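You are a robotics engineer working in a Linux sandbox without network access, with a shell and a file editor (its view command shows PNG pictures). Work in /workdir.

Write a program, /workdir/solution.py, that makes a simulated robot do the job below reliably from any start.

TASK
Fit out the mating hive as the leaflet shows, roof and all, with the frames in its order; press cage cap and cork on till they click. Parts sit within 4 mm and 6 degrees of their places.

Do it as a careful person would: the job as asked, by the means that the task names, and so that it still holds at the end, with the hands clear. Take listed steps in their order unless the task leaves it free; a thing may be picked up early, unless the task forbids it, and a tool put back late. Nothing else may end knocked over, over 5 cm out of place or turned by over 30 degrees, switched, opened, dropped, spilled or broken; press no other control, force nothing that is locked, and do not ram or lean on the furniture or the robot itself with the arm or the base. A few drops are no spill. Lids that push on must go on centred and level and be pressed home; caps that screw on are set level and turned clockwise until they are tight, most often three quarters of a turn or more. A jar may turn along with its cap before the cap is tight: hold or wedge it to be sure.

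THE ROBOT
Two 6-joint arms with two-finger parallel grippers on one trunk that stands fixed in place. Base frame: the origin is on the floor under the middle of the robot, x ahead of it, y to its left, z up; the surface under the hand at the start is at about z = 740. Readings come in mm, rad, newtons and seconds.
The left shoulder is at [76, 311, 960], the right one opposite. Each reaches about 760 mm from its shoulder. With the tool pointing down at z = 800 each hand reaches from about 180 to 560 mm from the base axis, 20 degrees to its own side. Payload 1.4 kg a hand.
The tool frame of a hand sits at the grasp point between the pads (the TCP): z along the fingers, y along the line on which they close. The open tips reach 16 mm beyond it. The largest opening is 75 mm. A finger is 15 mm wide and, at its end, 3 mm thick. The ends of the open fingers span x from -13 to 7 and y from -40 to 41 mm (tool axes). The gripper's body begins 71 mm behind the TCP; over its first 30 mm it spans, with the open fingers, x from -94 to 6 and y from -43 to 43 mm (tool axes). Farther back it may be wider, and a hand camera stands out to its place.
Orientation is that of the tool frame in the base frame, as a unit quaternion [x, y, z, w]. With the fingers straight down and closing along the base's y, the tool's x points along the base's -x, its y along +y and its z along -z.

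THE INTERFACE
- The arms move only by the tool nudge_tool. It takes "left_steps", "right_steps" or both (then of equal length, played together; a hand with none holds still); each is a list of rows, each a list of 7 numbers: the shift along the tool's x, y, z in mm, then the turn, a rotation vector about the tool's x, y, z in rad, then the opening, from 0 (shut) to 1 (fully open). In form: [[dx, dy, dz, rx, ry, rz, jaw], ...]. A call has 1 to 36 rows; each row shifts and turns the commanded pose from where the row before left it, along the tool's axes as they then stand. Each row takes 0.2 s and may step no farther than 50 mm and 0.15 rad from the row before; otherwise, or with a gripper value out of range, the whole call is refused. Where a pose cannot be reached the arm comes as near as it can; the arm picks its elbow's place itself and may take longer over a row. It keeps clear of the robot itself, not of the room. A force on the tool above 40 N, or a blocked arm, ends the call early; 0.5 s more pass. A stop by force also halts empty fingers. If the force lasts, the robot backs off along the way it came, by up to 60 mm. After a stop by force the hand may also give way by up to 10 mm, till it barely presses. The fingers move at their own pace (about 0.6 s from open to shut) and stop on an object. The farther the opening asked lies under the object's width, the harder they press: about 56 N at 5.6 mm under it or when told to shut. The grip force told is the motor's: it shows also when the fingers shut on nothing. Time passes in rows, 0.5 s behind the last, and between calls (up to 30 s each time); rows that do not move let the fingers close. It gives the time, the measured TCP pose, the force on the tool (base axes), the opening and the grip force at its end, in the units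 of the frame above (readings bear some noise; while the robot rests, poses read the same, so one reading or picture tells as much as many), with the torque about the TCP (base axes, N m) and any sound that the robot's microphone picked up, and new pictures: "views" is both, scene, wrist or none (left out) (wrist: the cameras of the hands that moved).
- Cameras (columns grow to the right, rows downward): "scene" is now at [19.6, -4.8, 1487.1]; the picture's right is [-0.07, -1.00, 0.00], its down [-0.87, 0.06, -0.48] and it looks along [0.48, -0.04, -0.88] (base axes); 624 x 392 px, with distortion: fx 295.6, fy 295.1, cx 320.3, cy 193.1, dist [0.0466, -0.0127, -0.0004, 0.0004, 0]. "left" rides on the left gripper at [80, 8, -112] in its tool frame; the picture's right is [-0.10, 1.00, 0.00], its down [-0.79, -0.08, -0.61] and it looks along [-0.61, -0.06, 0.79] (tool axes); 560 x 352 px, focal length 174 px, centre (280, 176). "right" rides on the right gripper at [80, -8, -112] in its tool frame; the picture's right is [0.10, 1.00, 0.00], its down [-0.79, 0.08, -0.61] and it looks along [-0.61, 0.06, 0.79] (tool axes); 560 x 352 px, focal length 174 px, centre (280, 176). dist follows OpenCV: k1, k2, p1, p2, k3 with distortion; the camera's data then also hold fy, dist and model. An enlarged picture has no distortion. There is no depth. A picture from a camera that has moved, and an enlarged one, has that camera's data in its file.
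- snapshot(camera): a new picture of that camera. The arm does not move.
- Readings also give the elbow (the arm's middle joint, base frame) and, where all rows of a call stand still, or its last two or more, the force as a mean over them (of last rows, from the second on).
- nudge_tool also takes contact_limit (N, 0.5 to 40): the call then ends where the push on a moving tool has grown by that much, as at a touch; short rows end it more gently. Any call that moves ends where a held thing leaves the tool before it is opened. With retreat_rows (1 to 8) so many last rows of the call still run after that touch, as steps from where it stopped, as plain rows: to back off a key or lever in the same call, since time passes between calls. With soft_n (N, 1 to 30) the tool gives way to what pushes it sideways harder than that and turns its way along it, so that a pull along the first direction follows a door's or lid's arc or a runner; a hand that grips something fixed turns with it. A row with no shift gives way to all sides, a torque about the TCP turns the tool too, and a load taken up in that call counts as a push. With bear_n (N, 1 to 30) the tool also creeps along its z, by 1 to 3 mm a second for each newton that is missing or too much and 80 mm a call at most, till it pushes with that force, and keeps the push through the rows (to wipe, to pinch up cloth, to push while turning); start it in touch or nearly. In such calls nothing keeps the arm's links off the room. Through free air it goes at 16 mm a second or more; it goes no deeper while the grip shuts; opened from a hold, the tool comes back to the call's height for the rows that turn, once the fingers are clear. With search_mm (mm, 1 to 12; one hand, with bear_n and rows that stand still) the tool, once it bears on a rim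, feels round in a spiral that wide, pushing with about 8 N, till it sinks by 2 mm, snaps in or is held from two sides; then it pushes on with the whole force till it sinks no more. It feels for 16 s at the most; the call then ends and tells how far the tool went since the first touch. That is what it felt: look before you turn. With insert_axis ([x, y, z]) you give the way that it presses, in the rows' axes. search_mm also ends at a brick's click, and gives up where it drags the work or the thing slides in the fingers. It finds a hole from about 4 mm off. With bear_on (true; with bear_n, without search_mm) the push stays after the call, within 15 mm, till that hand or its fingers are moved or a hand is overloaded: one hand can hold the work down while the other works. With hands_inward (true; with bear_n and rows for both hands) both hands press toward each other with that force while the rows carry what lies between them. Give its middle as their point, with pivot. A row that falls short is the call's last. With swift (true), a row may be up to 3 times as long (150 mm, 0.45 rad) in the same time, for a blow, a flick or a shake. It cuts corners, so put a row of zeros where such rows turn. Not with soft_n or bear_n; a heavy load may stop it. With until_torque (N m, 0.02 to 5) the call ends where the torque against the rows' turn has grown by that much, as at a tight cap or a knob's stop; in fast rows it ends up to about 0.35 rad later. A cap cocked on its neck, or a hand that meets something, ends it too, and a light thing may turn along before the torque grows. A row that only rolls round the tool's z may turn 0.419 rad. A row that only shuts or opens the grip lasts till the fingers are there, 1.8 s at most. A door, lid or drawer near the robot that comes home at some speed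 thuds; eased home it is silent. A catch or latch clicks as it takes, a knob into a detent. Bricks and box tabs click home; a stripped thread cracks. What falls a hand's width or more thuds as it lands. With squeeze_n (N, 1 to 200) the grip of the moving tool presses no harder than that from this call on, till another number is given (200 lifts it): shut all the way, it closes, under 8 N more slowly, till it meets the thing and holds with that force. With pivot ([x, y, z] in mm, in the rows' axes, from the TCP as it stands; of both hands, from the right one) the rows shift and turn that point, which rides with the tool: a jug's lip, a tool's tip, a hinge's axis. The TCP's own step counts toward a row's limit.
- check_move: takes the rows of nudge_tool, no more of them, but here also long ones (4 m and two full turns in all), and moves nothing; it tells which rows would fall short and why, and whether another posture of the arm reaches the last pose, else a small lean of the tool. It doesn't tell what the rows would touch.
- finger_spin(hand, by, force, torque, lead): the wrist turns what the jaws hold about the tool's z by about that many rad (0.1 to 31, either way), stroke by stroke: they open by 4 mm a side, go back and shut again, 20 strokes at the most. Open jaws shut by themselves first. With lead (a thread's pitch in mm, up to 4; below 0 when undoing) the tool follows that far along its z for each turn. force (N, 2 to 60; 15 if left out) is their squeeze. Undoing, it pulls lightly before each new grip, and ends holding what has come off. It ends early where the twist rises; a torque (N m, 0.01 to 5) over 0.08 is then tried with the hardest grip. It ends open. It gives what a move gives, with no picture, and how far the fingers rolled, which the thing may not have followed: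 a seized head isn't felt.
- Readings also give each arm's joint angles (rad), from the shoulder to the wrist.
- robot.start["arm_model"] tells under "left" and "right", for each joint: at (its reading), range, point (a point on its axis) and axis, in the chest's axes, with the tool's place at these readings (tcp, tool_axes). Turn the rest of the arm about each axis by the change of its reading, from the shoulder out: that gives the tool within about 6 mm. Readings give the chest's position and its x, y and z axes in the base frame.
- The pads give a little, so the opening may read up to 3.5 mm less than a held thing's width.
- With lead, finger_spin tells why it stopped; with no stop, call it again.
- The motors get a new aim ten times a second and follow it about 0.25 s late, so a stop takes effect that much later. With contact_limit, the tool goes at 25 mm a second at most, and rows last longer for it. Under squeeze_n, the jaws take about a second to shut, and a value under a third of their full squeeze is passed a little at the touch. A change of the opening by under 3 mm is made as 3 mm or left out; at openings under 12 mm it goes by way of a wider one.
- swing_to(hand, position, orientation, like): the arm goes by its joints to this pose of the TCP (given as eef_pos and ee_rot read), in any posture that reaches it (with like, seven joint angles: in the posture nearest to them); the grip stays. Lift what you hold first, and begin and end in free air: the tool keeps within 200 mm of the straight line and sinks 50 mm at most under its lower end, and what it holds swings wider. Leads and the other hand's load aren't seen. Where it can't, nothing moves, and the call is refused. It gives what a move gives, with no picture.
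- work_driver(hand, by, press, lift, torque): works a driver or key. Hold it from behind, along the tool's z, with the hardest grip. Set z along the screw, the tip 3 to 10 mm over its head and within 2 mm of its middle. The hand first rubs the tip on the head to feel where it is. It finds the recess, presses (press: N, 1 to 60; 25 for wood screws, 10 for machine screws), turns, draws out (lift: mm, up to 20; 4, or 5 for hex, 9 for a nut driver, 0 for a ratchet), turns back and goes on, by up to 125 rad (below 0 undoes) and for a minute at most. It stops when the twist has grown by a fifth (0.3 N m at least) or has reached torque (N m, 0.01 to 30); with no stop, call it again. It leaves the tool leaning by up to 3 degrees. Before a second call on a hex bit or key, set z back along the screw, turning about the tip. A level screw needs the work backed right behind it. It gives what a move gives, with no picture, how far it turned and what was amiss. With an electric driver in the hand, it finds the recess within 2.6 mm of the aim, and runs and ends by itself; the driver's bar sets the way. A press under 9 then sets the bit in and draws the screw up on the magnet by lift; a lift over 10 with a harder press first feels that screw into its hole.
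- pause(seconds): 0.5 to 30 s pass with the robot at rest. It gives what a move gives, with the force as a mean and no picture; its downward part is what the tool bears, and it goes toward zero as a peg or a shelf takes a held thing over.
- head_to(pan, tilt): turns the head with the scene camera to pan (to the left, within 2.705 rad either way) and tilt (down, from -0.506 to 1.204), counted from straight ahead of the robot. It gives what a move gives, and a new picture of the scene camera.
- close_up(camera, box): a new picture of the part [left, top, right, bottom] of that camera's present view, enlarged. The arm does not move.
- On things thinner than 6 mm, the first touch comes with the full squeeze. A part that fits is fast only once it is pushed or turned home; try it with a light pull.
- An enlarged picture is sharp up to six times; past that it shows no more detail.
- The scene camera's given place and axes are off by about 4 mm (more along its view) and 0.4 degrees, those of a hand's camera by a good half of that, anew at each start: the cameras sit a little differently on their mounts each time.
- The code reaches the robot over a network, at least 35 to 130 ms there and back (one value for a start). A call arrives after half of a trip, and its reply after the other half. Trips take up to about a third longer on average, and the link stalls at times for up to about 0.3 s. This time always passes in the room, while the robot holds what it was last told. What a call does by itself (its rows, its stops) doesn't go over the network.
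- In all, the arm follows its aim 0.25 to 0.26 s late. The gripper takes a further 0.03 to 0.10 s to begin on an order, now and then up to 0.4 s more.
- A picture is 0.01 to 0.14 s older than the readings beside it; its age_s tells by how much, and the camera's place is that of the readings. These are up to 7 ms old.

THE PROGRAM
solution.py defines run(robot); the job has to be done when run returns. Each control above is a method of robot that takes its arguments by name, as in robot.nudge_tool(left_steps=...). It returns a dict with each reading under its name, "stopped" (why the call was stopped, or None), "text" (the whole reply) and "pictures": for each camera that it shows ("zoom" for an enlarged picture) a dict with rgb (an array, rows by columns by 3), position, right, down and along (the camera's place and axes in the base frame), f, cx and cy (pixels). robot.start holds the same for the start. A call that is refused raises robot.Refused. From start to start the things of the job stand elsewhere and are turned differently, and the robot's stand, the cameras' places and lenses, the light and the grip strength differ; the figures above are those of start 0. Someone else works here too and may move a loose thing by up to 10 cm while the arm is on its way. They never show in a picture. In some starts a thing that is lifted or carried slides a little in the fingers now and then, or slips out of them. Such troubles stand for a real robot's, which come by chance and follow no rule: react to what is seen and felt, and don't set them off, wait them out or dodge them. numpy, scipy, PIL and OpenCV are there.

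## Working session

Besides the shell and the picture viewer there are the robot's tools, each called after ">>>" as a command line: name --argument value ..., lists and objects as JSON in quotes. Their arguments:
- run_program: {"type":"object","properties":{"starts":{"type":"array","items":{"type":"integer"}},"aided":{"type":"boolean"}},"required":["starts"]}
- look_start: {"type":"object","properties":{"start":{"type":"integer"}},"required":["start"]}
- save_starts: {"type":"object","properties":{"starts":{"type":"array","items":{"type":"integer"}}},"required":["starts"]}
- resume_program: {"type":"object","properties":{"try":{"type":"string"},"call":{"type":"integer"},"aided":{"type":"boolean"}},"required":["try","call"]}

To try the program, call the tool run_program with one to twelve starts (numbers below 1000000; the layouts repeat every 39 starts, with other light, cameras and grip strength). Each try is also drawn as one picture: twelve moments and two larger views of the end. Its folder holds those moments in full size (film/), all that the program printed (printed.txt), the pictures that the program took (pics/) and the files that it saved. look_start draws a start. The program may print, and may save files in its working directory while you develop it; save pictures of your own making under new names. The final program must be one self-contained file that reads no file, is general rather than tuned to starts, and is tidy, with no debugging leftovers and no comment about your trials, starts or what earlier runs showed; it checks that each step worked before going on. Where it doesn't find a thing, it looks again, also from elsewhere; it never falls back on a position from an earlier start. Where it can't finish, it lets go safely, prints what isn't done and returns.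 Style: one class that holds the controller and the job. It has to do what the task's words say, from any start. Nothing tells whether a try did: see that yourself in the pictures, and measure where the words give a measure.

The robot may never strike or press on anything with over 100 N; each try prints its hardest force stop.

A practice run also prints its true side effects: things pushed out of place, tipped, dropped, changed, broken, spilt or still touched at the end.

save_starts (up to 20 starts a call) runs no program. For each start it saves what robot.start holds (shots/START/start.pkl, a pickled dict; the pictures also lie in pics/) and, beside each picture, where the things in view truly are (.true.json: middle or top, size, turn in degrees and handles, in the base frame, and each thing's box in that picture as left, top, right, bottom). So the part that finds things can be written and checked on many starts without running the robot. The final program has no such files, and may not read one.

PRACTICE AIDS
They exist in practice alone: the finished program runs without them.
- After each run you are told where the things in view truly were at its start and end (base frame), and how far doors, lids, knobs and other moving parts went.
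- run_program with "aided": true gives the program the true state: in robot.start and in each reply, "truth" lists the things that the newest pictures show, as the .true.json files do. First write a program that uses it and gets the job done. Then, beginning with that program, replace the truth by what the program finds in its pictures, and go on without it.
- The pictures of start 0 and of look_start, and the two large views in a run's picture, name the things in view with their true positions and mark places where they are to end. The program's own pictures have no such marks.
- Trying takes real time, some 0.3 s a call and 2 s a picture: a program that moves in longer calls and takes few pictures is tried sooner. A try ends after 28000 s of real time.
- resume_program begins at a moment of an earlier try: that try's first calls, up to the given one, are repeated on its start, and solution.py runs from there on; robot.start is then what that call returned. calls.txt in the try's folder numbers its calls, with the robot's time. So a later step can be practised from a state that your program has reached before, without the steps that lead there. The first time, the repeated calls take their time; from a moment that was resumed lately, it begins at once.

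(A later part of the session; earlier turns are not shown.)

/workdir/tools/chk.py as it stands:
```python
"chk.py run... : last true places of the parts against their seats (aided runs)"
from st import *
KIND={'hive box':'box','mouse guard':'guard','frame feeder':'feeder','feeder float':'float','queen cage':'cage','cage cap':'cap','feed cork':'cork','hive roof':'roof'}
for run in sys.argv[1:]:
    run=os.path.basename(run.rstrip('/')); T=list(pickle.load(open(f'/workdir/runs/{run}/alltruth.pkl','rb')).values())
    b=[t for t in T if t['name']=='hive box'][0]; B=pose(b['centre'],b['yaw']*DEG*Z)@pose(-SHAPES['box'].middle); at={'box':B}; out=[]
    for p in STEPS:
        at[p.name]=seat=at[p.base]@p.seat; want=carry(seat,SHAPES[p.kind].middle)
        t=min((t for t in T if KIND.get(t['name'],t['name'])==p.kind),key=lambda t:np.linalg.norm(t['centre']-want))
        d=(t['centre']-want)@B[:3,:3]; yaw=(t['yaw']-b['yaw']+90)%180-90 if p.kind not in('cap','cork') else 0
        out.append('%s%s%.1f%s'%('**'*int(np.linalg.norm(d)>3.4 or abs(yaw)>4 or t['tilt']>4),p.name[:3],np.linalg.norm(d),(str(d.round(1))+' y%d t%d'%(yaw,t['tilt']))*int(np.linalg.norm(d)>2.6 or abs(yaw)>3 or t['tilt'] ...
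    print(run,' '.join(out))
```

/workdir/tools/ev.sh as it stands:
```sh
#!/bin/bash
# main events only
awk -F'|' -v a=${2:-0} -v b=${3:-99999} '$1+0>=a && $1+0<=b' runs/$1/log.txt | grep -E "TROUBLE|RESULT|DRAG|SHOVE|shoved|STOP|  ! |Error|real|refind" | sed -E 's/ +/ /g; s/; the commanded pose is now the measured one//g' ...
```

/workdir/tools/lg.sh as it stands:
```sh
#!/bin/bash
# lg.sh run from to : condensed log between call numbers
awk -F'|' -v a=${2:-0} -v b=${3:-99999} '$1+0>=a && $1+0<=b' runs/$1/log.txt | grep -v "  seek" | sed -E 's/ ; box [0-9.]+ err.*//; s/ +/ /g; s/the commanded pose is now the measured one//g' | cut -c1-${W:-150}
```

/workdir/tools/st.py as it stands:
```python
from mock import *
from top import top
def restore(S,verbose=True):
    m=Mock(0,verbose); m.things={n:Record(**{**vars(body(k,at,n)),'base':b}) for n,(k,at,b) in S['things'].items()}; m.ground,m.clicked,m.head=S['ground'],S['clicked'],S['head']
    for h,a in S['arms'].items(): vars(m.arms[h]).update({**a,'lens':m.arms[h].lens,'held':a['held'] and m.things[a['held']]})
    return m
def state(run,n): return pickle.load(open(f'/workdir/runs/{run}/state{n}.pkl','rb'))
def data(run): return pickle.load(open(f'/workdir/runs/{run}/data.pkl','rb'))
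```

```bash
cd /workdir; W=170 tools/ev.sh 032_start94 | head -90; tail -30 runs/032_start94/printed.txt | cut -c1-250
```

```text
19|55 DRAG rack [-60 -20 0 0 0 0]
25|99 refind rack 0.35 [0 0 0 0 0 0] err[-2.3 3.4 0]
34|115 DRAG rack [20 100 0 0 0 0]
40|148 refind rack 0.36 [0 0 0 0 0 0] err[-2.8 3.5 0]
51|166 SHOVE guard left bearing [5 -60 0] [0]
63|205 refind guard 0.46 [-31 27 0 0 0 13] err[-2.6 2.7 1.4] tilt 60/60
63|205 shoved [-21 -37 0] [12]
63|205 SHOVE guard right [11 -6 0] [-1]
77|260 refind guard 0.34 [0 0 0 0 0 0] err[-4.5 2.7 1.4] tilt 60/60
77|260 shoved [2 -4 0] [5]
77|260 STOP feeder [450 460 740]
102|325 SHOVE guard left [16 7 0] [-16]
108|346 refind guard 0.36 [0 0 0 0 0 0] err[-3.3 4 1.4] tilt 60/60
115|360 refind guard 0.32 [0 0 0 0 0 0] err[-3.5 3.3 1.3] tilt 60/60
115|360 shoved [11 5 0] [-13]
115|360 STOP crown board [490 -560 740]
140|425 STOP guard [570 -269 744]
172|504 SHOVE landing board left bearing [-40 4 0] [0]
185|545 refind landing board 0.44 [0 0 0 0 0 0] err[-2.7 2.9 0]
185|545 shoved [1 -2 0] [0]
185|545 STOP cap [470 0 740]
213|625 SHOVE landing board left bearing [-40 3 0] [0]
223|668 refind landing board 0.47 [0 0 0 0 0 0] err[-3.3 3.3 0]
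223|668 shoved [0 -1 0] [-1]
223|668 SHOVE landing board left bearing [-40 4 0] [0]
235|703 refind landing board 0.46 [0 0 0 0 0 0] err[-3.3 3.4 0]
235|703 shoved [1 0 0] [0]
235|703 STOP cork [470 -400 740]
240|739 refind cork 0.22 [0 0 0 0 0 0] err[-2.1 1 0]
240|739 TROUBLE the cork is gone
252|750 STOP crown board [490 -600 740]
256|778 refind crown board 0.29 [0 0 0 0 0 0] err[-1 1.1 0]
260|784 refind crown board 0.28 [0 0 0 0 0 0] err[-0.5 0.7 0]
287|815 refind crown board 0.28 [0 0 0 0 0 0] err[-0.7 0.9 0]
287|815 STOP guard [505 -373 744]
291|844 refind guard 0.33 [0 0 0 0 0 0] err[-3.5 0.1 1.3] tilt 60/60
315|876 STOP float [590 -320 740]
321|903 refind float 0.27 [0 0 0 0 0 0] err[-2.9 2.5 0]
325|906 refind float 0.27 [0 0 0 0 0 0] err[-2.4 2.6 0]
351|940 refind float 0.45 [0 0 0 0 0 0] err[-0.8 1.5 0]
351|940 STOP cork [390 20 740]
355|962 refind cork 0.25 [0 0 0 0 0 0] err[-1 2 0]
360|966 refind cork 0.24 [0 0 0 0 0 0] err[0.3 1.6 0]
387|1004 refind cork 0.06 [0 0 0 0 0 0] err[-1.3 1.7 0]
387|1004 DRAG box [-80 -40 0 0 0 24]
395|1032 refind box 0.37 [0 0 0 0 0 0] err[0.5 1.3 0.5]
406|1054 SHOVE cage left bearing [-3 -20 0] [0]
417|1089 refind cage 0.03 [0 0 0 0 0 0] err[23.8 1.9 28.5] tilt 86/0
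417|1089 shoved [-1 -14 0] [2]
417|1089 STOP cage [550 -440 740]
424|1115 refind cage 0.09 [0 0 0 0 0 0] err[23.8 1.9 28.5] tilt 86/0
424|1115 TROUBLE the cage is gone
436|1129 SHOVE cage right bearing [-21 98 0] [0]
446|1170 shoved [-15 85 0] [-4]
446|1170 DRAG box [20 20 0 0 0 -72]
465|1208 STOP cap [450 -440 740]
488|1248 DRAG box [-20 20 0 0 0 24]
507|1278 DRAG rack [40 -80 0 0 0 0]
527|1316 STOP cork [570 380 740]
531|1349 refind cork 0.33 [0 0 0 0 0 0] err[-1.1 1.3 0]
535|1351 refind cork 0.24 [0 0 0 0 0 0] err[-1.1 3.4 0]
559|1385 STOP cork [430 400 740]
585|1444 refind cork 0.40 [0 0 0 0 0 0] err[-4.8 7.6 0]
585|1444 DRAG rack [-40 40 0 0 0 0]
602|1498 SHOVE landing board left bearing [-28 28 0] [0]
612|1552 shoved [-3 -2 0] [-1]
612|1552 STOP float [390 -400 740]
638|1623 TROUBLE no hand can bring the landing board to its place
650|1661 TROUBLE no hand can bring the landing board to its place
657|1661 TROUBLE no hand can bring the landing board to its place
664|1661 TROUBLE no hand can bring the landing board to its place
671|1661 TROUBLE no hand can bring the landing board to its place
678|1661 TROUBLE no hand can bring the landing board to its place
685|1661 TROUBLE no hand can bring the landing board to its place
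692|1661 TROUBLE no hand can bring the landing board to its place
692|1661 DRAG rack [40 -40 0 0 0 0]
714|1907 real 5517 cpu 1979
Trouble: the cork is gone.
Trouble: the cage is gone.
Trouble: no hand can bring the landing board to its place.
Trouble: no hand can bring the landing board to its place.
Trouble: no hand can bring the landing board to its place.
Trouble: no hand can bring the landing board to its place.
Trouble: no hand can bring the landing board to its place.
Trouble: no hand can bring the landing board to its place.
Trouble: no hand can bring the landing board to its place.
Trouble: no hand can bring the landing board to its place.
Not fitted: landing board, guard, foundation frame, brood frame, second brood frame, honey frame, feeder, float, crown board, cage, cork, cap, roof.
```

```bash
cd /workdir; ls runs/032_start94 | head -30; cd tools; export OMP_NUM_THREADS=1; python3 chk.py ../runs/032*
```

```text
alltruth.pkl
calls.txt
data.pkl
film
film.png
leaf.png
log.txt
pics
printed.txt
solution.py
state0.pkl
state102.pkl
state115.pkl
state140.pkl
state172.pkl
state185.pkl
state19.pkl
state213.pkl
state223.pkl
state235.pkl
state252.pkl
state287.pkl
state315.pkl
state34.pkl
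state351.pkl
state387.pkl
state406.pkl
state417.pkl
state436.pkl
state446.pkl
032_start78 lan1.3 gua0.8 fou1.9 bro0.9 sec1.1 hon0.8 fee1.8 flo2.7[0.3 2.5 1. ] y0 t0 cro1.9 cag1.3 cor1.4 cap1.4 roo1.0
032_start81 lan1.1 gua1.0 fou2.3 bro1.0 sec0.9 hon1.7 fee1.8 flo1.4 cro1.8 cag3.0[-0.8  2.9  0. ] y0 t0 cor2.6 cap3.0[-0.8  2.9  0.5] y0 t0 roo0.6
032_start82 lan0.5 **gua565.6[-561.4   49.3  -48.5] y79 t60 **fou322.2[-187.2 -260.8  -26.5] y44 t0 **bro264.0[-163.9 -205.3  -26.5] y44 t0 **sec288.1[-200.4 -205.3  -26.5] y44 t0 **hon352.9[-263.7 -233.1  -26.5] y44 t0 **fee147.9[ 77.  121.  -36.5] y41 t0 **flo303.2[-295.9  -52.1  -40. ] y-62 t0 **cro387.8[ 288.   222.  -134.5] y35 t0 **cag485.6[-436.2 -181.1 -113. ] y-44 t86 **cor646.0[-511.2 -372.  -132.5] y0 t0 **cap616.9[ 434.6  411.6 -149.5] y0 t0 **roo470.9[ 120.9  437.2 -126.5] y-32 t0
032_start83 **lan17.4[ -1.2 -17.3  -0.9] y-5 t3 **gua552.0[-473.1 -280.2  -48.5] y-22 t60 **fou322.7[-176.4 -268.8  -26.5] y39 t0 **bro265.6[-148.5 -218.6  -26.5] y39 t0 **sec287.6[-185.  -218.6  -26.5] y39 t0 **hon350.5[-250.6 -243.7  -26.5] y39 t0 **fee226.6[ 60.8 215.3 -36.5] y-84 t0 **flo544.8[-437.5 -322.2  -40. ] y36 t0 **cro410.8[ 327.9  207.7 -134.5] y60 t0 **cag399.4[-369.4 -125.9  -85. ] y42 t0 **cor188.1[ 114.5   68.6 -132.5] y0 t0 **cap300.2[ 180.1  188.  -149.5] y0 t0 **roo452.1[ 166.6  400.8 -126.5] y28 t0
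032_start87 **lan15.1[  2.3 -14.9  -0.9] y4 t3 **gua413.4[-230.2 -341.7  -33.5] y58 t29 **fou426.0[  64.2 -420.3  -26.5] y86 t0 **bro343.3[  36.  -340.4  -26.5] y86 t0 **sec341.4[  -0.5 -340.4  -26.5] y86 t0 **hon383.2[ -37.5 -380.4  -26.5] y86 t0 **fee382.9[-294.2 -242.3  -36.5] y22 t0 **flo620.9[-294.4 -545.2  -40. ] y50 t0 **cro337.7[  86.9  297.3 -134.5] y84 t0 **cag266.4[-234.  -95.  -85.] y43 t0 **cor295.5[-215.   153.3 -132.5] y0 t0 **cap348.7[-202.9  241.  -149.5] y0 t0 **roo421.9[-156.3  370.9 -126.5] y-15 t0
032_start91 lan0.9 gua0.7 fou2.2 bro1.0 sec1.0 hon1.7 fee2.7[-1.8 -1.9  0.5] y0 t0 **flo4.7[-4.  -2.3  1. ] y-1 t0 cro2.7[ 1.  -2.5  0.5] y-1 t0 cag1.6 **cor3.8[ 0.5 -3.7  0.5] y0 t0 cap1.7 roo1.1
032_start94 **lan368.9[-294.6  221.8   -5.9] y37 t0 **gua309.7[232.7 198.5 -48.5] y86 t60 **fou280.4[-238.3 -145.4  -26.5] y28 t0 **bro221.6[-159.6 -151.4  -26.5] y27 t0 **sec249.2[-196.1 -151.4  -26.5] y27 t0 **hon334.2[-308.1 -126.9  -26.5] y28 t0 **fee668.6[-591.9 -308.9  -36.5] y26 t0 **flo211.0[206.9  10.6 -40. ] y-64 t0 **cro477.5[ 417.4  189.1 -134.5] y25 t0 **cag253.4[-171.7  148.1 -113. ] y81 t86 **cor637.2[-526.  -334.3 -132.5] y0 t0 **cap374.1[ 320.4  122.2 -149.5] y0 t0 **roo407.5[ 227.6  313.5 -126.5] y31 t0
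032_start99 lan0.9 gua0.8 fou1.8 bro1.3 sec1.7 hon1.6 fee3.0[-2.5 -1.6  0.5] y0 t0 flo2.9[-2.7  0.6  1. ] y0 t0 cro0.7 cag1.7 cor1.5 cap1.8 roo2.6[-2.3  1.1  0.5] y0 t0
```

View /workdir/runs/032_start94/film.png

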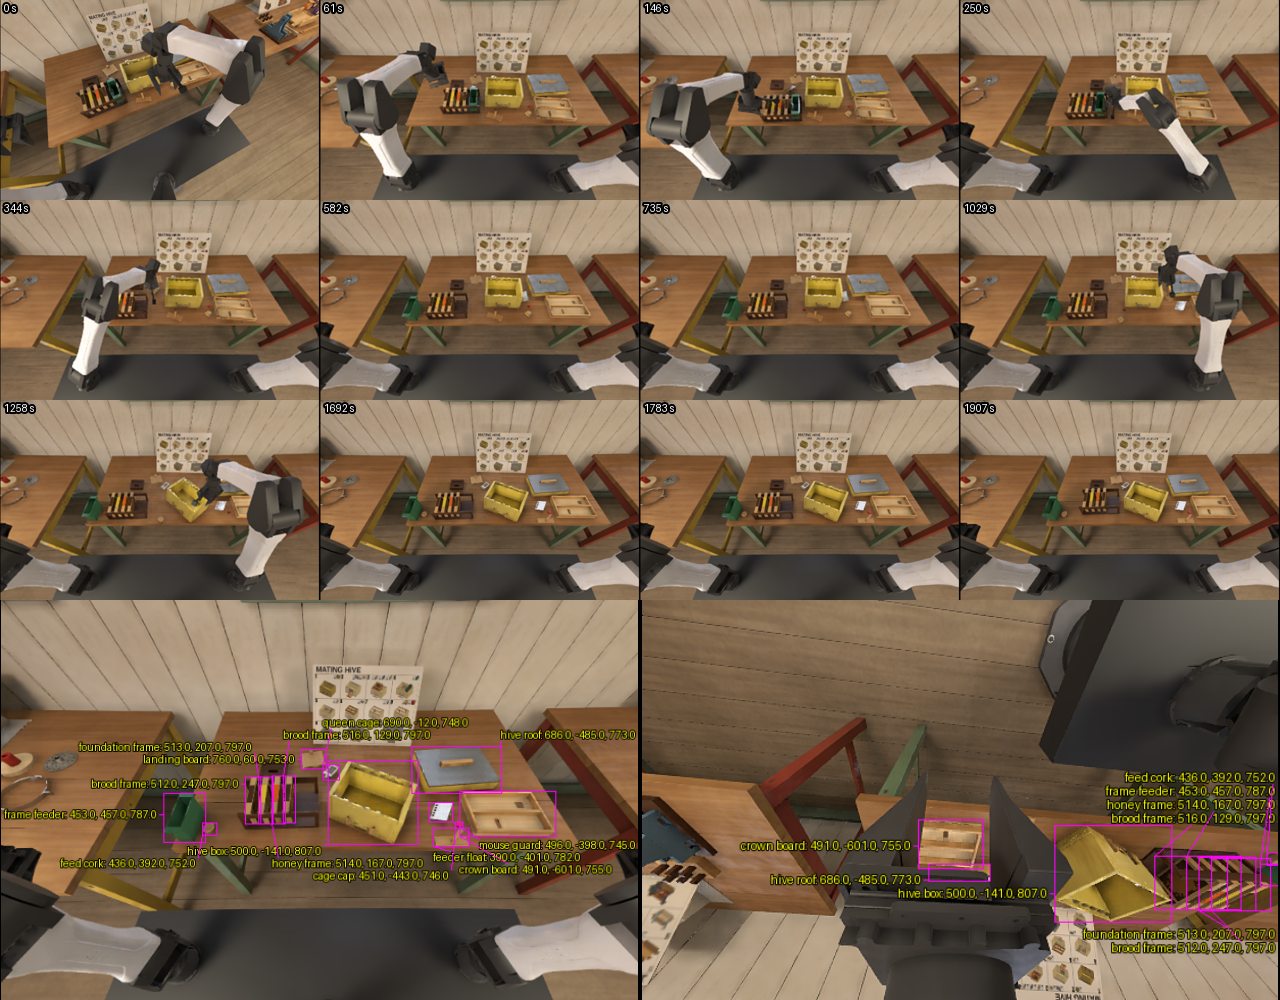

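```bash
cd /workdir; W=190 tools/lg.sh 032_start94 172 240; W=190 tools/lg.sh 032_start94 406 446;  W=190 tools/lg.sh 032_start94 602 612; cat tools/top.py tools/shv.py | head -70
```

```text
172|504 look r [0.2 2 1] 0.46 guard 0.45 err[-5.1 0.9 1.3] tilt 60/60
172|504 SHOVE landing board left bearing [-40 4 0] [0]
175|524 look l [-2.9 -2.2 -1.4] 0.54 landi 0.43 err[-1.4 3.9 0]
179|532 settle 3.9>7.0/3
185|545 look l [0.6 2.2 -2.3] 0.53 landi 0.54 err[-2.7 2.9 0]
185|545 refind landing board 0.44 [0 0 0 0 0 0] err[-2.7 2.9 0]
185|545 shoved [1 -2 0] [0]
185|545 STOP cap [470 0 740]
185|545 PINCH cap right cost 4.0 open [45 34] tool [-1 -5 20] z [1 4 -9] at [496 -313 746]
188|586 look r [-0.9 -2.7 0.4] 0.56 cap 0.62 err[-1.6 -0.2 0]
190|588 look r [-0.1 0.2 0.3] 0.41 cap 0.76 err[-2 0.1 0]
192|590 settle 3.2>0.8/2
196|595 settle 4.2>0.7/1
197|596 opening 17.5
201|612 look r [-2 2.4 -2.5] grip[0 0 0 2 0 0] 0.34 cap 0.42 err[-1.3 3.1 0.6] tilt 1/1
202|614 settle 4.7>2.2/1
209|621 feed 3.9 [0.6 1.3 3.8 0.2 -0.1 0.6] [-3 -2 4]
213|625 look r [0.5 -1.3 -3.4] 0.30 cap 0.54 err[-1.6 3.2 0]
213|625 SHOVE landing board left bearing [-40 3 0] [0]
216|651 look l [-1.8 -2.2 0.6] 0.54 landi 0.44 err[-2.6 3.4 0]
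223|668 look l [0 2.6 -1.7] 0.54 landi 0.56 err[-3.3 3.3 0]
223|668 refind landing board 0.47 [0 0 0 0 0 0] err[-3.3 3.3 0]
223|668 shoved [0 -1 0] [-1]
223|668 SHOVE landing board left bearing [-40 4 0] [0]
225|682 look l [-1.7 -2.8 0.4] 0.55 landi 0.46 err[-3.5 4.1 0]
229|689 settle 3.8>2.3/3
235|703 look l [0.4 2.8 -1.3] 0.55 landi 0.55 err[-3.3 3.4 0]
235|703 refind landing board 0.46 [0 0 0 0 0 0] err[-3.3 3.4 0]
235|703 shoved [1 0 0] [0]
235|703 STOP cork [470 -400 740]
235|703 PINCH cork right cost 2.7 open [62 62] tool [0 0 24] z [0 0 -10] at [435 -299 752]
238|739 look r [-0.4 -0.9 3.4] 0.47 cork 0.20 err[-2.1 1 0]
240|739 refind cork 0.22 [0 0 0 0 0 0] err[-2.1 1 0]
240|739 opening 61.4
240|739 TROUBLE the cork is gone
406|1054 look r [-0.9 0.6 0.9] 0.53 box 0.43 err[-0.7 1.9 0.5]
406|1054 SHOVE cage left bearing [-3 -20 0] [0]
409|1072 look l [-1.8 -0.2 -3.1] 0.53 cage 0.51 err[-1.3 3.7 0.5]
411|1077 settle 5.9>1.6/1
417|1089 look l [-2 2 -7.6] 0.32 cage 0.07 err[23.8 1.9 28.5] tilt 86/0
417|1089 refind cage 0.03 [0 0 0 0 0 0] err[23.8 1.9 28.5] tilt 86/0
417|1089 shoved [-1 -14 0] [2]
417|1089 STOP cage [550 -440 740]
417|1089 PINCH cage right cost 22.8 open [66 66] tool [-12 0 66] z [9 -4 -3] at [730 -92 777]
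420|1113 look r [0.2 -0.2 -0.5] 0.42 
422|1115 look r [-0.8 -0.2 -0.5] 0.47 cage 0.11 err[23.8 1.9 28.5] tilt 86/0
424|1115 refind cage 0.09 [0 0 0 0 0 0] err[23.8 1.9 28.5] tilt 86/0
424|1115 opening 66.0
424|1115 TROUBLE the cage is gone
429|1129 SURVEY
436|1129 SHOVE cage right bearing [-21 98 0] [0]
438|1153 look r [-0.3 0.9 1] 0.68 cage 0.74 err[-1 3.2 -0.1] tilt 86/87
440|1157 settle 3.2>0.8/1
446|1170 look r [-2.3 0.2 -3.8] 0.66 cage 0.59 err[-1.1 5.3 0.2] tilt 86/87
446|1170 shoved [-15 85 0] [-4]
446|1170 DRAG box [20 20 0 0 0 -72]
446|1170 PINCH box right cost 1.0 open [40 40] tool [112 0 121] z [2 1 -10] at [486 -172 808]
602|1498 look l [-1.4 -0.7 0.2] 0.59 rack 0.51 err[-0.2 3.6 0]
602|1498 SHOVE landing board left bearing [-28 28 0] [0]
604|1534 look l [-0.2 1.1 -0.5] 0.65 landi 0.62 err[-3.8 3.6 0]
606|1539 settle 2.9>1.3/1
612|1552 look l [0 0.6 -2.2] 0.62 landi 0.59 err[-2.4 3.9 0]
612|1552 shoved [-3 -2 0] [-1]
612|1552 STOP float [390 -400 740]
612|1552 PINCH float right cost 7.0 open [37 37] tool [0 0 79] z [1 2 -10] at [590 -320 782]
from data import *
def top(things,extra=(),balls=(),k=.7,title=''):
    im=np.full((int(760*k),int(1400*k),3),235,np.uint8); P=lambda p:np.c_[(700-p[:,1])*k,(860-p[:,0])*k].round().astype(np.int32)
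    col={'yellow':(60,190,210),'wood':(130,180,210),'ply':(150,190,215),'oak':(90,130,170),'dark':(50,60,80),'green':(60,140,40),'white':(255,255,255),'red':(30,30,220),'steel':(150,150,150),'zinc':(160,150,140),'paper':(250,250,250),'lemon':(0,240,240),'orange':(0,130,250),'brown':(30,60,100),'cork':(120,160,200),'comb':(30,80,120),'table':(200,200,255),'black':(0,0,0)}
    names=list(COLOURS); items=[(carry(t.at,p.corners),col[names[p.paint]]) for t in [*things,*extra] for p in t.shape.pieces]
    for c,co in sorted(items,key=lambda e:e[0][:,2].max()):
        h=cv2.convexHull(P(c)); cv2.fillConvexPoly(im,h,co); cv2.polylines(im,[h],True,(0,0,0),1)
    for b in np.reshape(balls,(-1,4)): cv2.circle(im,tuple(map(int,P(b[None])[0])),max(1,int(b[3]*k)),(255,0,0),1)
    for h in HANDS:
        for r in (520,690): cv2.circle(im,tuple(map(int,P(shoulder(h)[None])[0])),int(r*k),(180,180,180),1)
    cv2.putText(im,title,(5,15),0,.5,(0,0,0)); return im
from mock import *
from top import top
def desc(ch): return ' '.join('%s%s%.0f/%.0f'%(a.hand[0],'D' if a.bearing else 'S',np.linalg.norm((a.way[-1]-a.way[0])[:3,3]),diff(a.poses[0],a.poses[-1])[5]) if hasattr(a,'poses') else 'move%s%.0f'%(a.hand[0],a.cost) for a in ch)
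if __name__=='__main__':
  name=sys.argv[1]; ims=[]
  for k in map(int,sys.argv[2:]):
    m=Mock(k); g=m.things[name]; ign=[t for t in m.things.values() if t is not g and (t.kind in CLEARING or t.kind=='box')]
    for t in ign: del m.things[t.name]
    m.things['box']=body('box',pose((400,-500,740)))
    goals=m.stops_for(g) if 0 else free_stops(g.kind,rests_of(g.kind)[0],m.obstacles(g),[],m.ground)
    t=time.time(); r=m.plan(g,goals) or m.plan_shoves(g,goals); print(k,'%.0fs'%(time.time()-t),r and desc(r),flush=True)
    ims.append(top(m.obstacles(),extra=[body(g.kind,a.poses[-1]) for a in r or [] if hasattr(a,'poses')],k=.36,title=str(k)))
  mont(ims,'/tmp/m.png',3)
```

```bash
cd /workdir; cat src/68_control.py src/70_robot.py
```

```text
# ---------------------------------------------------------------- steering a soft arm
# An arm's error has 18 parts: each joint's fixed offset and passing drift, then its camera's shift and turn.

SLACK = np.array([0.25, 1.1, 0.9, 1.1, 0.8, 0.85]) * DEG  # how far friction holds each joint behind its aim
JUMP = np.array([0.1, 0.17, 0.2, 0.27, 0.13, 0.12]) * DEG  # how unevenly each joint slips
MOST_LEAD = 5 * DEG  # how far an aim may run ahead of a joint that is held back
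STIFFNESS = np.array([80e3, 80e3, 80e3, 10e3, 10e3, 10e3])  # N mm a rad
DRIFT = 0.4 * DEG
ERROR_SPREADS = np.r_[np.array([1.0, 1.8, 2.0, 2.2, 2.0, 2.2]) * DEG, np.full(6, DRIFT), 2, 2, 2, np.full(3, 0.3 * DEG)]
JOINT_CHOICES = np.array(list(product((0, 1), repeat=6)), float)


def joints_of(reply, hand):
    q, side = reply[hand + "_joint angles"], SIDE[hand]
    return np.array([-side * q[0], q[1], q[3], q[4], side * (q[5] - np.pi / 2), -side * q[6]])


def new_arm(hand, start):
    q = joints_of(start, hand)
    usual = solve(hand, pose((400, 150 * SIDE[hand], 820), (0, np.pi, 0)))[0]
    tip = np.c_[point_rates(hand, usual, forward(hand, usual)[:3, 3])[:3], np.zeros((3, 12))]
    return Record(hand=hand, q=q, aim=q, slack=SLACK, jump=JUMP, sag=np.zeros(6), jaw=FULL_OPENING, opening=FULL_OPENING,
                  mount=inverse(forward(hand, q)) @ camera_pose(start["pictures"][hand]), error=np.zeros(18),
                  doubt=np.linalg.inv(np.diag(ERROR_SPREADS ** -2.0) + tip.T @ tip / 7 ** 2), table=TABLE_TONE,
                  lens=view_of(start["pictures"][hand], pose()), parked=False, calibrated=False,
                  held=None, width=0.0, grip=None, first_grip=None, origin=None, way_out=[])


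def offsets_of(arm):
    return arm.error[:6] + arm.error[6:12]


def tool_of(arm):
    return forward(arm.hand, arm.q + offsets_of(arm))


def eye_of(arm):
    return tool_of(arm) @ arm.mount @ pose(arm.error[12:15], arm.error[15:])


def note_posture(arm, q):
    """Takes new joint readings; the drift of a joint that has moved is no longer known."""
    kept = np.r_[np.ones(6), np.exp(-np.abs(q - arm.q) / 0.15), np.ones(6)]
    arm.q, arm.error = q, arm.error * kept
    arm.doubt = arm.doubt * np.outer(kept, kept) + np.diag((1 - kept ** 2) * DRIFT ** 2 + (0.015 * ERROR_SPREADS) ** 2)


def eye_play(arm):
    """The twists by which a hand's camera may be off, and the arm's error that goes with each."""
    joints = joint_twists(arm.hand, arm.q + offsets_of(arm))
    rates = np.c_[joints, joints, freedoms(eye_of(arm), np.ones(6))]
    twists = np.linalg.cholesky(rates @ arm.doubt @ rates.T)
    return twists, np.linalg.solve(twists, rates @ arm.doubt).T


def point_rates(hand, q, point):
    """How each joint shifts a point that rides on the tool, and how it turns the tool."""
    twists = joint_twists(hand, q)
    return np.r_[twists[:3] + np.cross(twists[3:].T, point).T, twists[3:]]


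def within_limits(aims, margin=0.012):
    return np.clip(aims, np.maximum(JOINT_LOW + margin, [-9, -9, ELBOW_CRANK + 0.1, -9, -9, -9]), JOINT_HIGH - margin)


def postures_for(arm, tools):
    """Postures that bring the TCP to the places of some poses, turned as near to them as the joints allow."""
    reached = tools
    for _ in range(5):
        reached = np.concatenate([reached[..., :3], tools[..., 3:]], -1)
        postures = within_limits(solve(arm.hand, reached)[0] - offsets_of(arm), 0.035) + offsets_of(arm)
        reached = forward(arm.hand, postures)
    misses = inverse(tools) @ reached
    if np.linalg.norm(misses[:, :3, 3], axis=1).max() > 8 or np.linalg.norm(turn_of(misses), axis=1).max() > 14 * DEG:
        raise RuntimeError(f"the {arm.hand} arm doesn't reach")
    return postures


def rows_through(poses, jaw):
    """Rows for nudge_tool that lead through poses."""
    rows = []
    for start, end in zip(poses, poses[1:]):
        count = int(max(np.linalg.norm(end[:3, 3] - start[:3, 3]) / 48, np.linalg.norm(turn_of(inverse(start) @ end)) / 0.145))
        marks = between(start, end, np.linspace(0, 1, count + 2))
        steps = inverse(marks[:-1]) @ marks[1:]
        rows += np.c_[steps[:, :3, 3], turn_of(steps), np.full(count + 1, jaw / FULL_OPENING)].tolist()
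    return rows


def paced(hand, path, speed):
    """A posture for each row along a path, at a speed in mm a row, easing in and out."""
    lengths = np.r_[0, np.cumsum(span(hand, path[:-1], path[1:]) + 1e-6)]
    tools = forward(hand, path)
    travel = max(np.linalg.norm(np.diff(tools[:, :3, 3], axis=0), axis=1).sum(), 0.6 * lengths[-1])
    count = int(travel / speed) + 2
    strides = np.minimum(np.arange(count) + 0.8, np.arange(count)[::-1] + 0.5).clip(max=2.5)
    marks = np.cumsum(strides) / strides.sum() * lengths[-1]
    return np.array([np.interp(marks, lengths, angles) for angles in path.T]).T


def aims_for(arm, path):
    """Aims that run ahead of a path by as much as friction holds the joints back; and how each joint ends."""
    reached, senses = arm.q, [np.zeros(6)]
    for q in path:
        moved = np.abs(q - reached) > 0.0014
        senses.append(np.where(moved, np.sign(q - reached), senses[-1]))
        reached = np.where(moved, q, reached)
    senses = np.array(senses[1:] + senses[-1:])
    leads = np.where(senses == 0, 0.6 * (arm.aim - arm.q - arm.sag), senses * arm.slack)
    leads[0] *= 0.75
    return np.r_[[arm.q], path] + arm.sag + leads, senses[-1]


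def give(hand, q, wrench):
    """How far the aim must lie beyond a posture for the tool to exert a wrench."""
    return wrench @ joint_twists(hand, q) / STIFFNESS


def no_loads(tools):
    return np.zeros((len(tools), 6))


def clicked(heard):
    return "snap" in heard or "click" in heard


def correction(arm, goal, point, weights):
    """The weighted miss of a point on the tool, and the turns and the aim that mend it with the joints that suit best."""
    at = tool_of(arm)
    miss = weights @ np.r_[carry(goal, point) - carry(at, point), turn_of(goal @ inverse(at))]
    rates = weights @ point_rates(arm.hand, arm.q + offsets_of(arm), carry(at, point))
    chosen = rates * JOINT_CHOICES[:, None]
    turns = np.linalg.solve(np.swapaxes(chosen, 1, 2) @ chosen + 60 * np.eye(6), (miss @ chosen)[..., None])[..., 0]
    senses, lead = np.sign(turns), (arm.aim - arm.q - arm.sag).clip(-MOST_LEAD, MOST_LEAD)
    leads = np.where(senses == 0, 0.6 * lead, np.where(lead * senses > 0.6 * arm.slack, lead, 0.7 * senses * arm.slack))
    aims = arm.q + turns + arm.sag + leads
    possible = turns + (within_limits(aims) - aims) * JOINT_CHOICES
    left = ((miss - possible @ rates.T) ** 2).sum(1) + 0.5 * JOINT_CHOICES @ ((rates * arm.jump) ** 2).sum(0)
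    best = 1 + left[1:].argmin()
    return Record(miss=np.linalg.norm(miss), turns=turns[best], aim=aims[best])


def miss_weights(axis, along, radius):
    """Weights for a miss: less along an axis than across it, and a turn counts by how far it moves a radius."""
    weights = np.diag([1.0, 1, 1, radius, radius, radius])
    weights[:3, :3] -= (1 - along) * np.outer(axis, axis)
    return weights


# ---------------------------------------------------------------- the controller and the job

PARKING = {hand: pose((130, 560 * side, 1000), (0, np.pi, 0)) for hand, side in SIDE.items()}
OVERVIEW = np.array([(300, 640, TABLE), (300, -660, TABLE), (190, 0, TABLE), (800, 0, TABLE + 90)])
TABLE_SPOTS = np.array(list(product(np.arange(230, 830, 25), np.arange(-575.0, 576, 25))))
LARGE = ("box", "roof", "crown board", "leaflet", "foundation frame", "honey frame", "brood frame", "second brood frame",
         "rack", "feeder", "parts block")
SMALL = ("cap", "cork", "landing board", "float", "cage", "guard")
FAIR_STEREO = 0.3
DITHERS = np.array([(0, 0), (-1.6, 0.6), (1.2, -1.1), (-2, -1.3)])  # shifts of the aim along the camera's sight and across it
PARTS = ("box", *(part.name for part in STEPS))
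KINDS = {name: name for name in LARGE + SMALL} | {part.name: part.kind for part in STEPS}


class HiveFitter:
    """Keeps track of the arms and of the things on the table, and fits out the hive.

    A move that goes wrong raises RuntimeError; the job then frees its hands, looks again and plans anew.
    """

    def __init__(self, robot):
        self.robot = robot
        self.arms = {hand: new_arm(hand, robot.start) for hand in HANDS}
        self.head = None
        self.things = {}
        self.lost = {}
        self.ground = None
        self.at_hand = None
        self.fetched = []
        self.vacated = {}
        self.poor_stands = []
        self.rack_home = None
        self.clicked = set()
        self.heard = ""
        self.dice = np.random.default_rng(0)
        grasps_of.cache_clear()
        strokes_of.cache_clear()

    def obstacles(self, *but):
        """The known things but for some, and what has been fitted on those."""
        names = {rider.name for thing in but if thing for rider in self.riders(thing)}
        return [thing for thing in self.things.values() if thing.name not in names]

    def riders(self, base):
        """A thing and all that has been fitted on it."""
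        return [base] + [rider for thing in self.things.values() if thing.base == base.name for rider in self.riders(thing)]

    def shift(self, thing, at):
        change = at @ inverse(thing.at)
        for rider in self.riders(thing):
            rider.at = change @ rider.at

    def follow(self, arm, grip):
        if arm.held:
            self.shift(arm.held, tool_of(arm) @ grip)

    def forget(self, thing):
        """Drops what was known of a thing; the arms keep off the place where it was last till it is found."""
        for rider in self.riders(thing):
            del self.things[rider.name]
            self.lost[rider.name] = heap_of(rider, self.obstacles())
            self.clicked.discard(rider.name)

    # ------------------------------------------------------------ moving

    def order(self, control, **arguments):
        """Calls one of the robot's controls and takes in the readings."""
        try:
            reply = getattr(self.robot, control)(**arguments)
        except self.robot.Refused as refusal:
            raise RuntimeError(f"{control} was refused: {refusal}") from refusal
        for hand, arm in self.arms.items():
            if hand + "_opening" in reply:
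                note_posture(arm, joints_of(reply, hand))
                arm.opening = reply[hand + "_opening"]
                self.follow(arm, arm.grip)
        self.heard += "".join(line for line in reply.get("text", "").splitlines() if line.startswith("heard"))
        return reply

    def swing(self, arm, aim):
        at = forward(arm.hand, aim)
        self.order("swing_to", hand=arm.hand, position=at[:3, 3].tolist(),
                   orientation=Rotation.from_matrix(at[:3, :3]).as_quat().tolist())
        arm.aim = aim

    def relax(self, arm):
        """Sets an arm's aim to where it is, so that it presses on nothing."""
        self.swing(arm, within_limits(arm.q + arm.sag))

    def nudge(self, arm, aims, **options):
        aims = within_limits(aims)
        rows = rows_through(forward(arm.hand, np.r_[[arm.aim], aims]), arm.jaw)
        arm.aim, arm.parked = aims[-1], False
        for first in range(0, len(rows), 36):
            reply = self.order("nudge_tool", **{arm.hand + "_steps": rows[first:first + 36]}, **options)
            if reply["stopped"] or "out of reach" in reply["text"]:
                arm.aim = arm.q
                self.relax(arm)
                raise RuntimeError(f"the {arm.hand} arm was {reply['stopped'] or 'short of its aim'}")

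    def drive(self, arm, path, speed, loads=None):
        """Leads an arm along postures. loads gives the wrenches for tool poses in touch; in free air it learns its lag."""
        start = arm.q
        path = paced(arm.hand, np.r_[[start], path - offsets_of(arm)], speed)
        aims, senses = aims_for(arm, path)
        if loads:
            path = np.r_[[start], path] + offsets_of(arm)
            aims += [give(arm.hand, q, wrench) for q, wrench in zip(path, loads(forward(arm.hand, path)))]
        self.nudge(arm, aims)
        if not loads:
            if span(arm.hand, arm.q, path[-1]) > 45 + 35 * bool(arm.held):
                self.relax(arm)
                raise RuntimeError(f"the {arm.hand} arm is held back")
            lag = (arm.aim - arm.q - arm.sag - senses * arm.slack) * (senses * (arm.q - start) > 0.03)
            arm.slack = (arm.slack + 0.1 * senses * lag).clip(0.5 * SLACK, 2 * SLACK)
            arm.sag = arm.sag + (0.5 if arm.held else 0.1) * lag

    def glide(self, arm, poses, speed=12, loads=None):
        """Leads the tool in straight lines through poses."""
        corners = [tool_of(arm), *poses]
        line = np.concatenate([between(a, b, np.linspace(0, 1, 7)[1:]) for a, b in zip(corners, corners[1:])])
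        self.drive(arm, postures_for(arm, line), speed, loads)

    def settle(self, arm, goal, point, weights, within, tries=5):
        """Corrects the arm till a point on the tool is where the goal would put it."""
        for _ in range(tries):
            start, mend = arm.q, correction(arm, goal, point, weights)
            if mend.miss < within:
                return
            self.nudge(arm, [(arm.aim + mend.aim) / 2, mend.aim])
            moved = (arm.q - start) * np.sign(mend.turns)
            arm.jump = np.where(moved > 0.001, np.maximum(JUMP, (arm.jump + moved - np.abs(mend.turns)) / 2), arm.jump)

    def clearance(self, arm, postures):
        """How far an arm and its load would stay, in each of some postures, from all that they must keep off."""
        own, tools = hand_balls(arm.hand, max(arm.opening, arm.jaw)), forward(arm.hand, postures)
        as_read = off_robot(carry_balls(forward(arm.hand, postures - offsets_of(arm)), own))
        if arm.held:
            own = np.r_[own, carry_balls(arm.grip, filling(arm.held.kind))]
        balls = np.concatenate([carry_balls(tools, own), arm_balls(arm.hand, postures)[..., 3:, :]], -2)
        margins = [gaps(balls, [*self.obstacles(arm.held), *self.lost.values()]).min(-1), over_table(balls),
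                   off_robot(balls), as_read, (780 - np.abs(balls[..., 1]) - balls[..., 3]).min(-1)]
        if arm.held:
            margins.append(-10 - off_table(carry(tools @ arm.grip, [arm.held.shape.middle]), self.ground))
        return np.min(margins, axis=0)

    def travel(self, arm, goal, opening=None):
        """Takes the tool through free air to a pose, the other arm out of its way."""
        if goal is not PARKING[arm.hand]:
            self.park(self.arms[OTHER[arm.hand]])
        arm.jaw = arm.jaw if opening is None else min(opening, FULL_OPENING)
        end, clearance = postures_for(arm, goal[None])[0], partial(self.clearance, arm)
        for _ in range(3):
            path = find_path(arm.hand, arm.q + offsets_of(arm), end, clearance, self.dice)
            if path is not None:
                return self.thread(arm, np.concatenate([np.linspace(a, b, 13)[1:] for a, b in zip(path, path[1:])]))
            if not self.edge_away(arm):
                break
        raise RuntimeError(f"the {arm.hand} arm finds no way")

    def thread(self, arm, path):
        """Leads an arm along a path; before a narrow end it looks where it truly is, and slows down."""
        margins, speed = self.clearance(arm, path), 26 if arm.held else 34
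        roomy = np.flatnonzero(margins > 18)
        if margins[-1] < 10 and len(roomy):
            self.drive(arm, path[:roomy[-1] + 1], speed)
            self.look(arm)
            path, speed = path[roomy[-1] + 1:], 12
        self.drive(arm, path, speed)

    def edge_away(self, arm):
        """Moves an arm a little, to where it has more room; tells whether there is such a place."""
        start = arm.q + offsets_of(arm)
        nearby = within_limits(arm.q + 0.05 * self.dice.normal(size=(500, 6)), 0.05) + offsets_of(arm)
        margins = self.clearance(arm, np.linspace(start, nearby, 4))
        best = margins.sum(0).argmax()
        if margins[-1, best] < margins[0, best] + 2:
            return False
        self.drive(arm, nearby[[best]], 6, no_loads)
        return True

    def park(self, arm):
        if not arm.parked:
            self.travel(arm, PARKING[arm.hand])
            arm.parked = True

    def set_jaws(self, arm, opening):
        arm.jaw = min(opening, FULL_OPENING)
        self.nudge(arm, [arm.aim] * 2)
```

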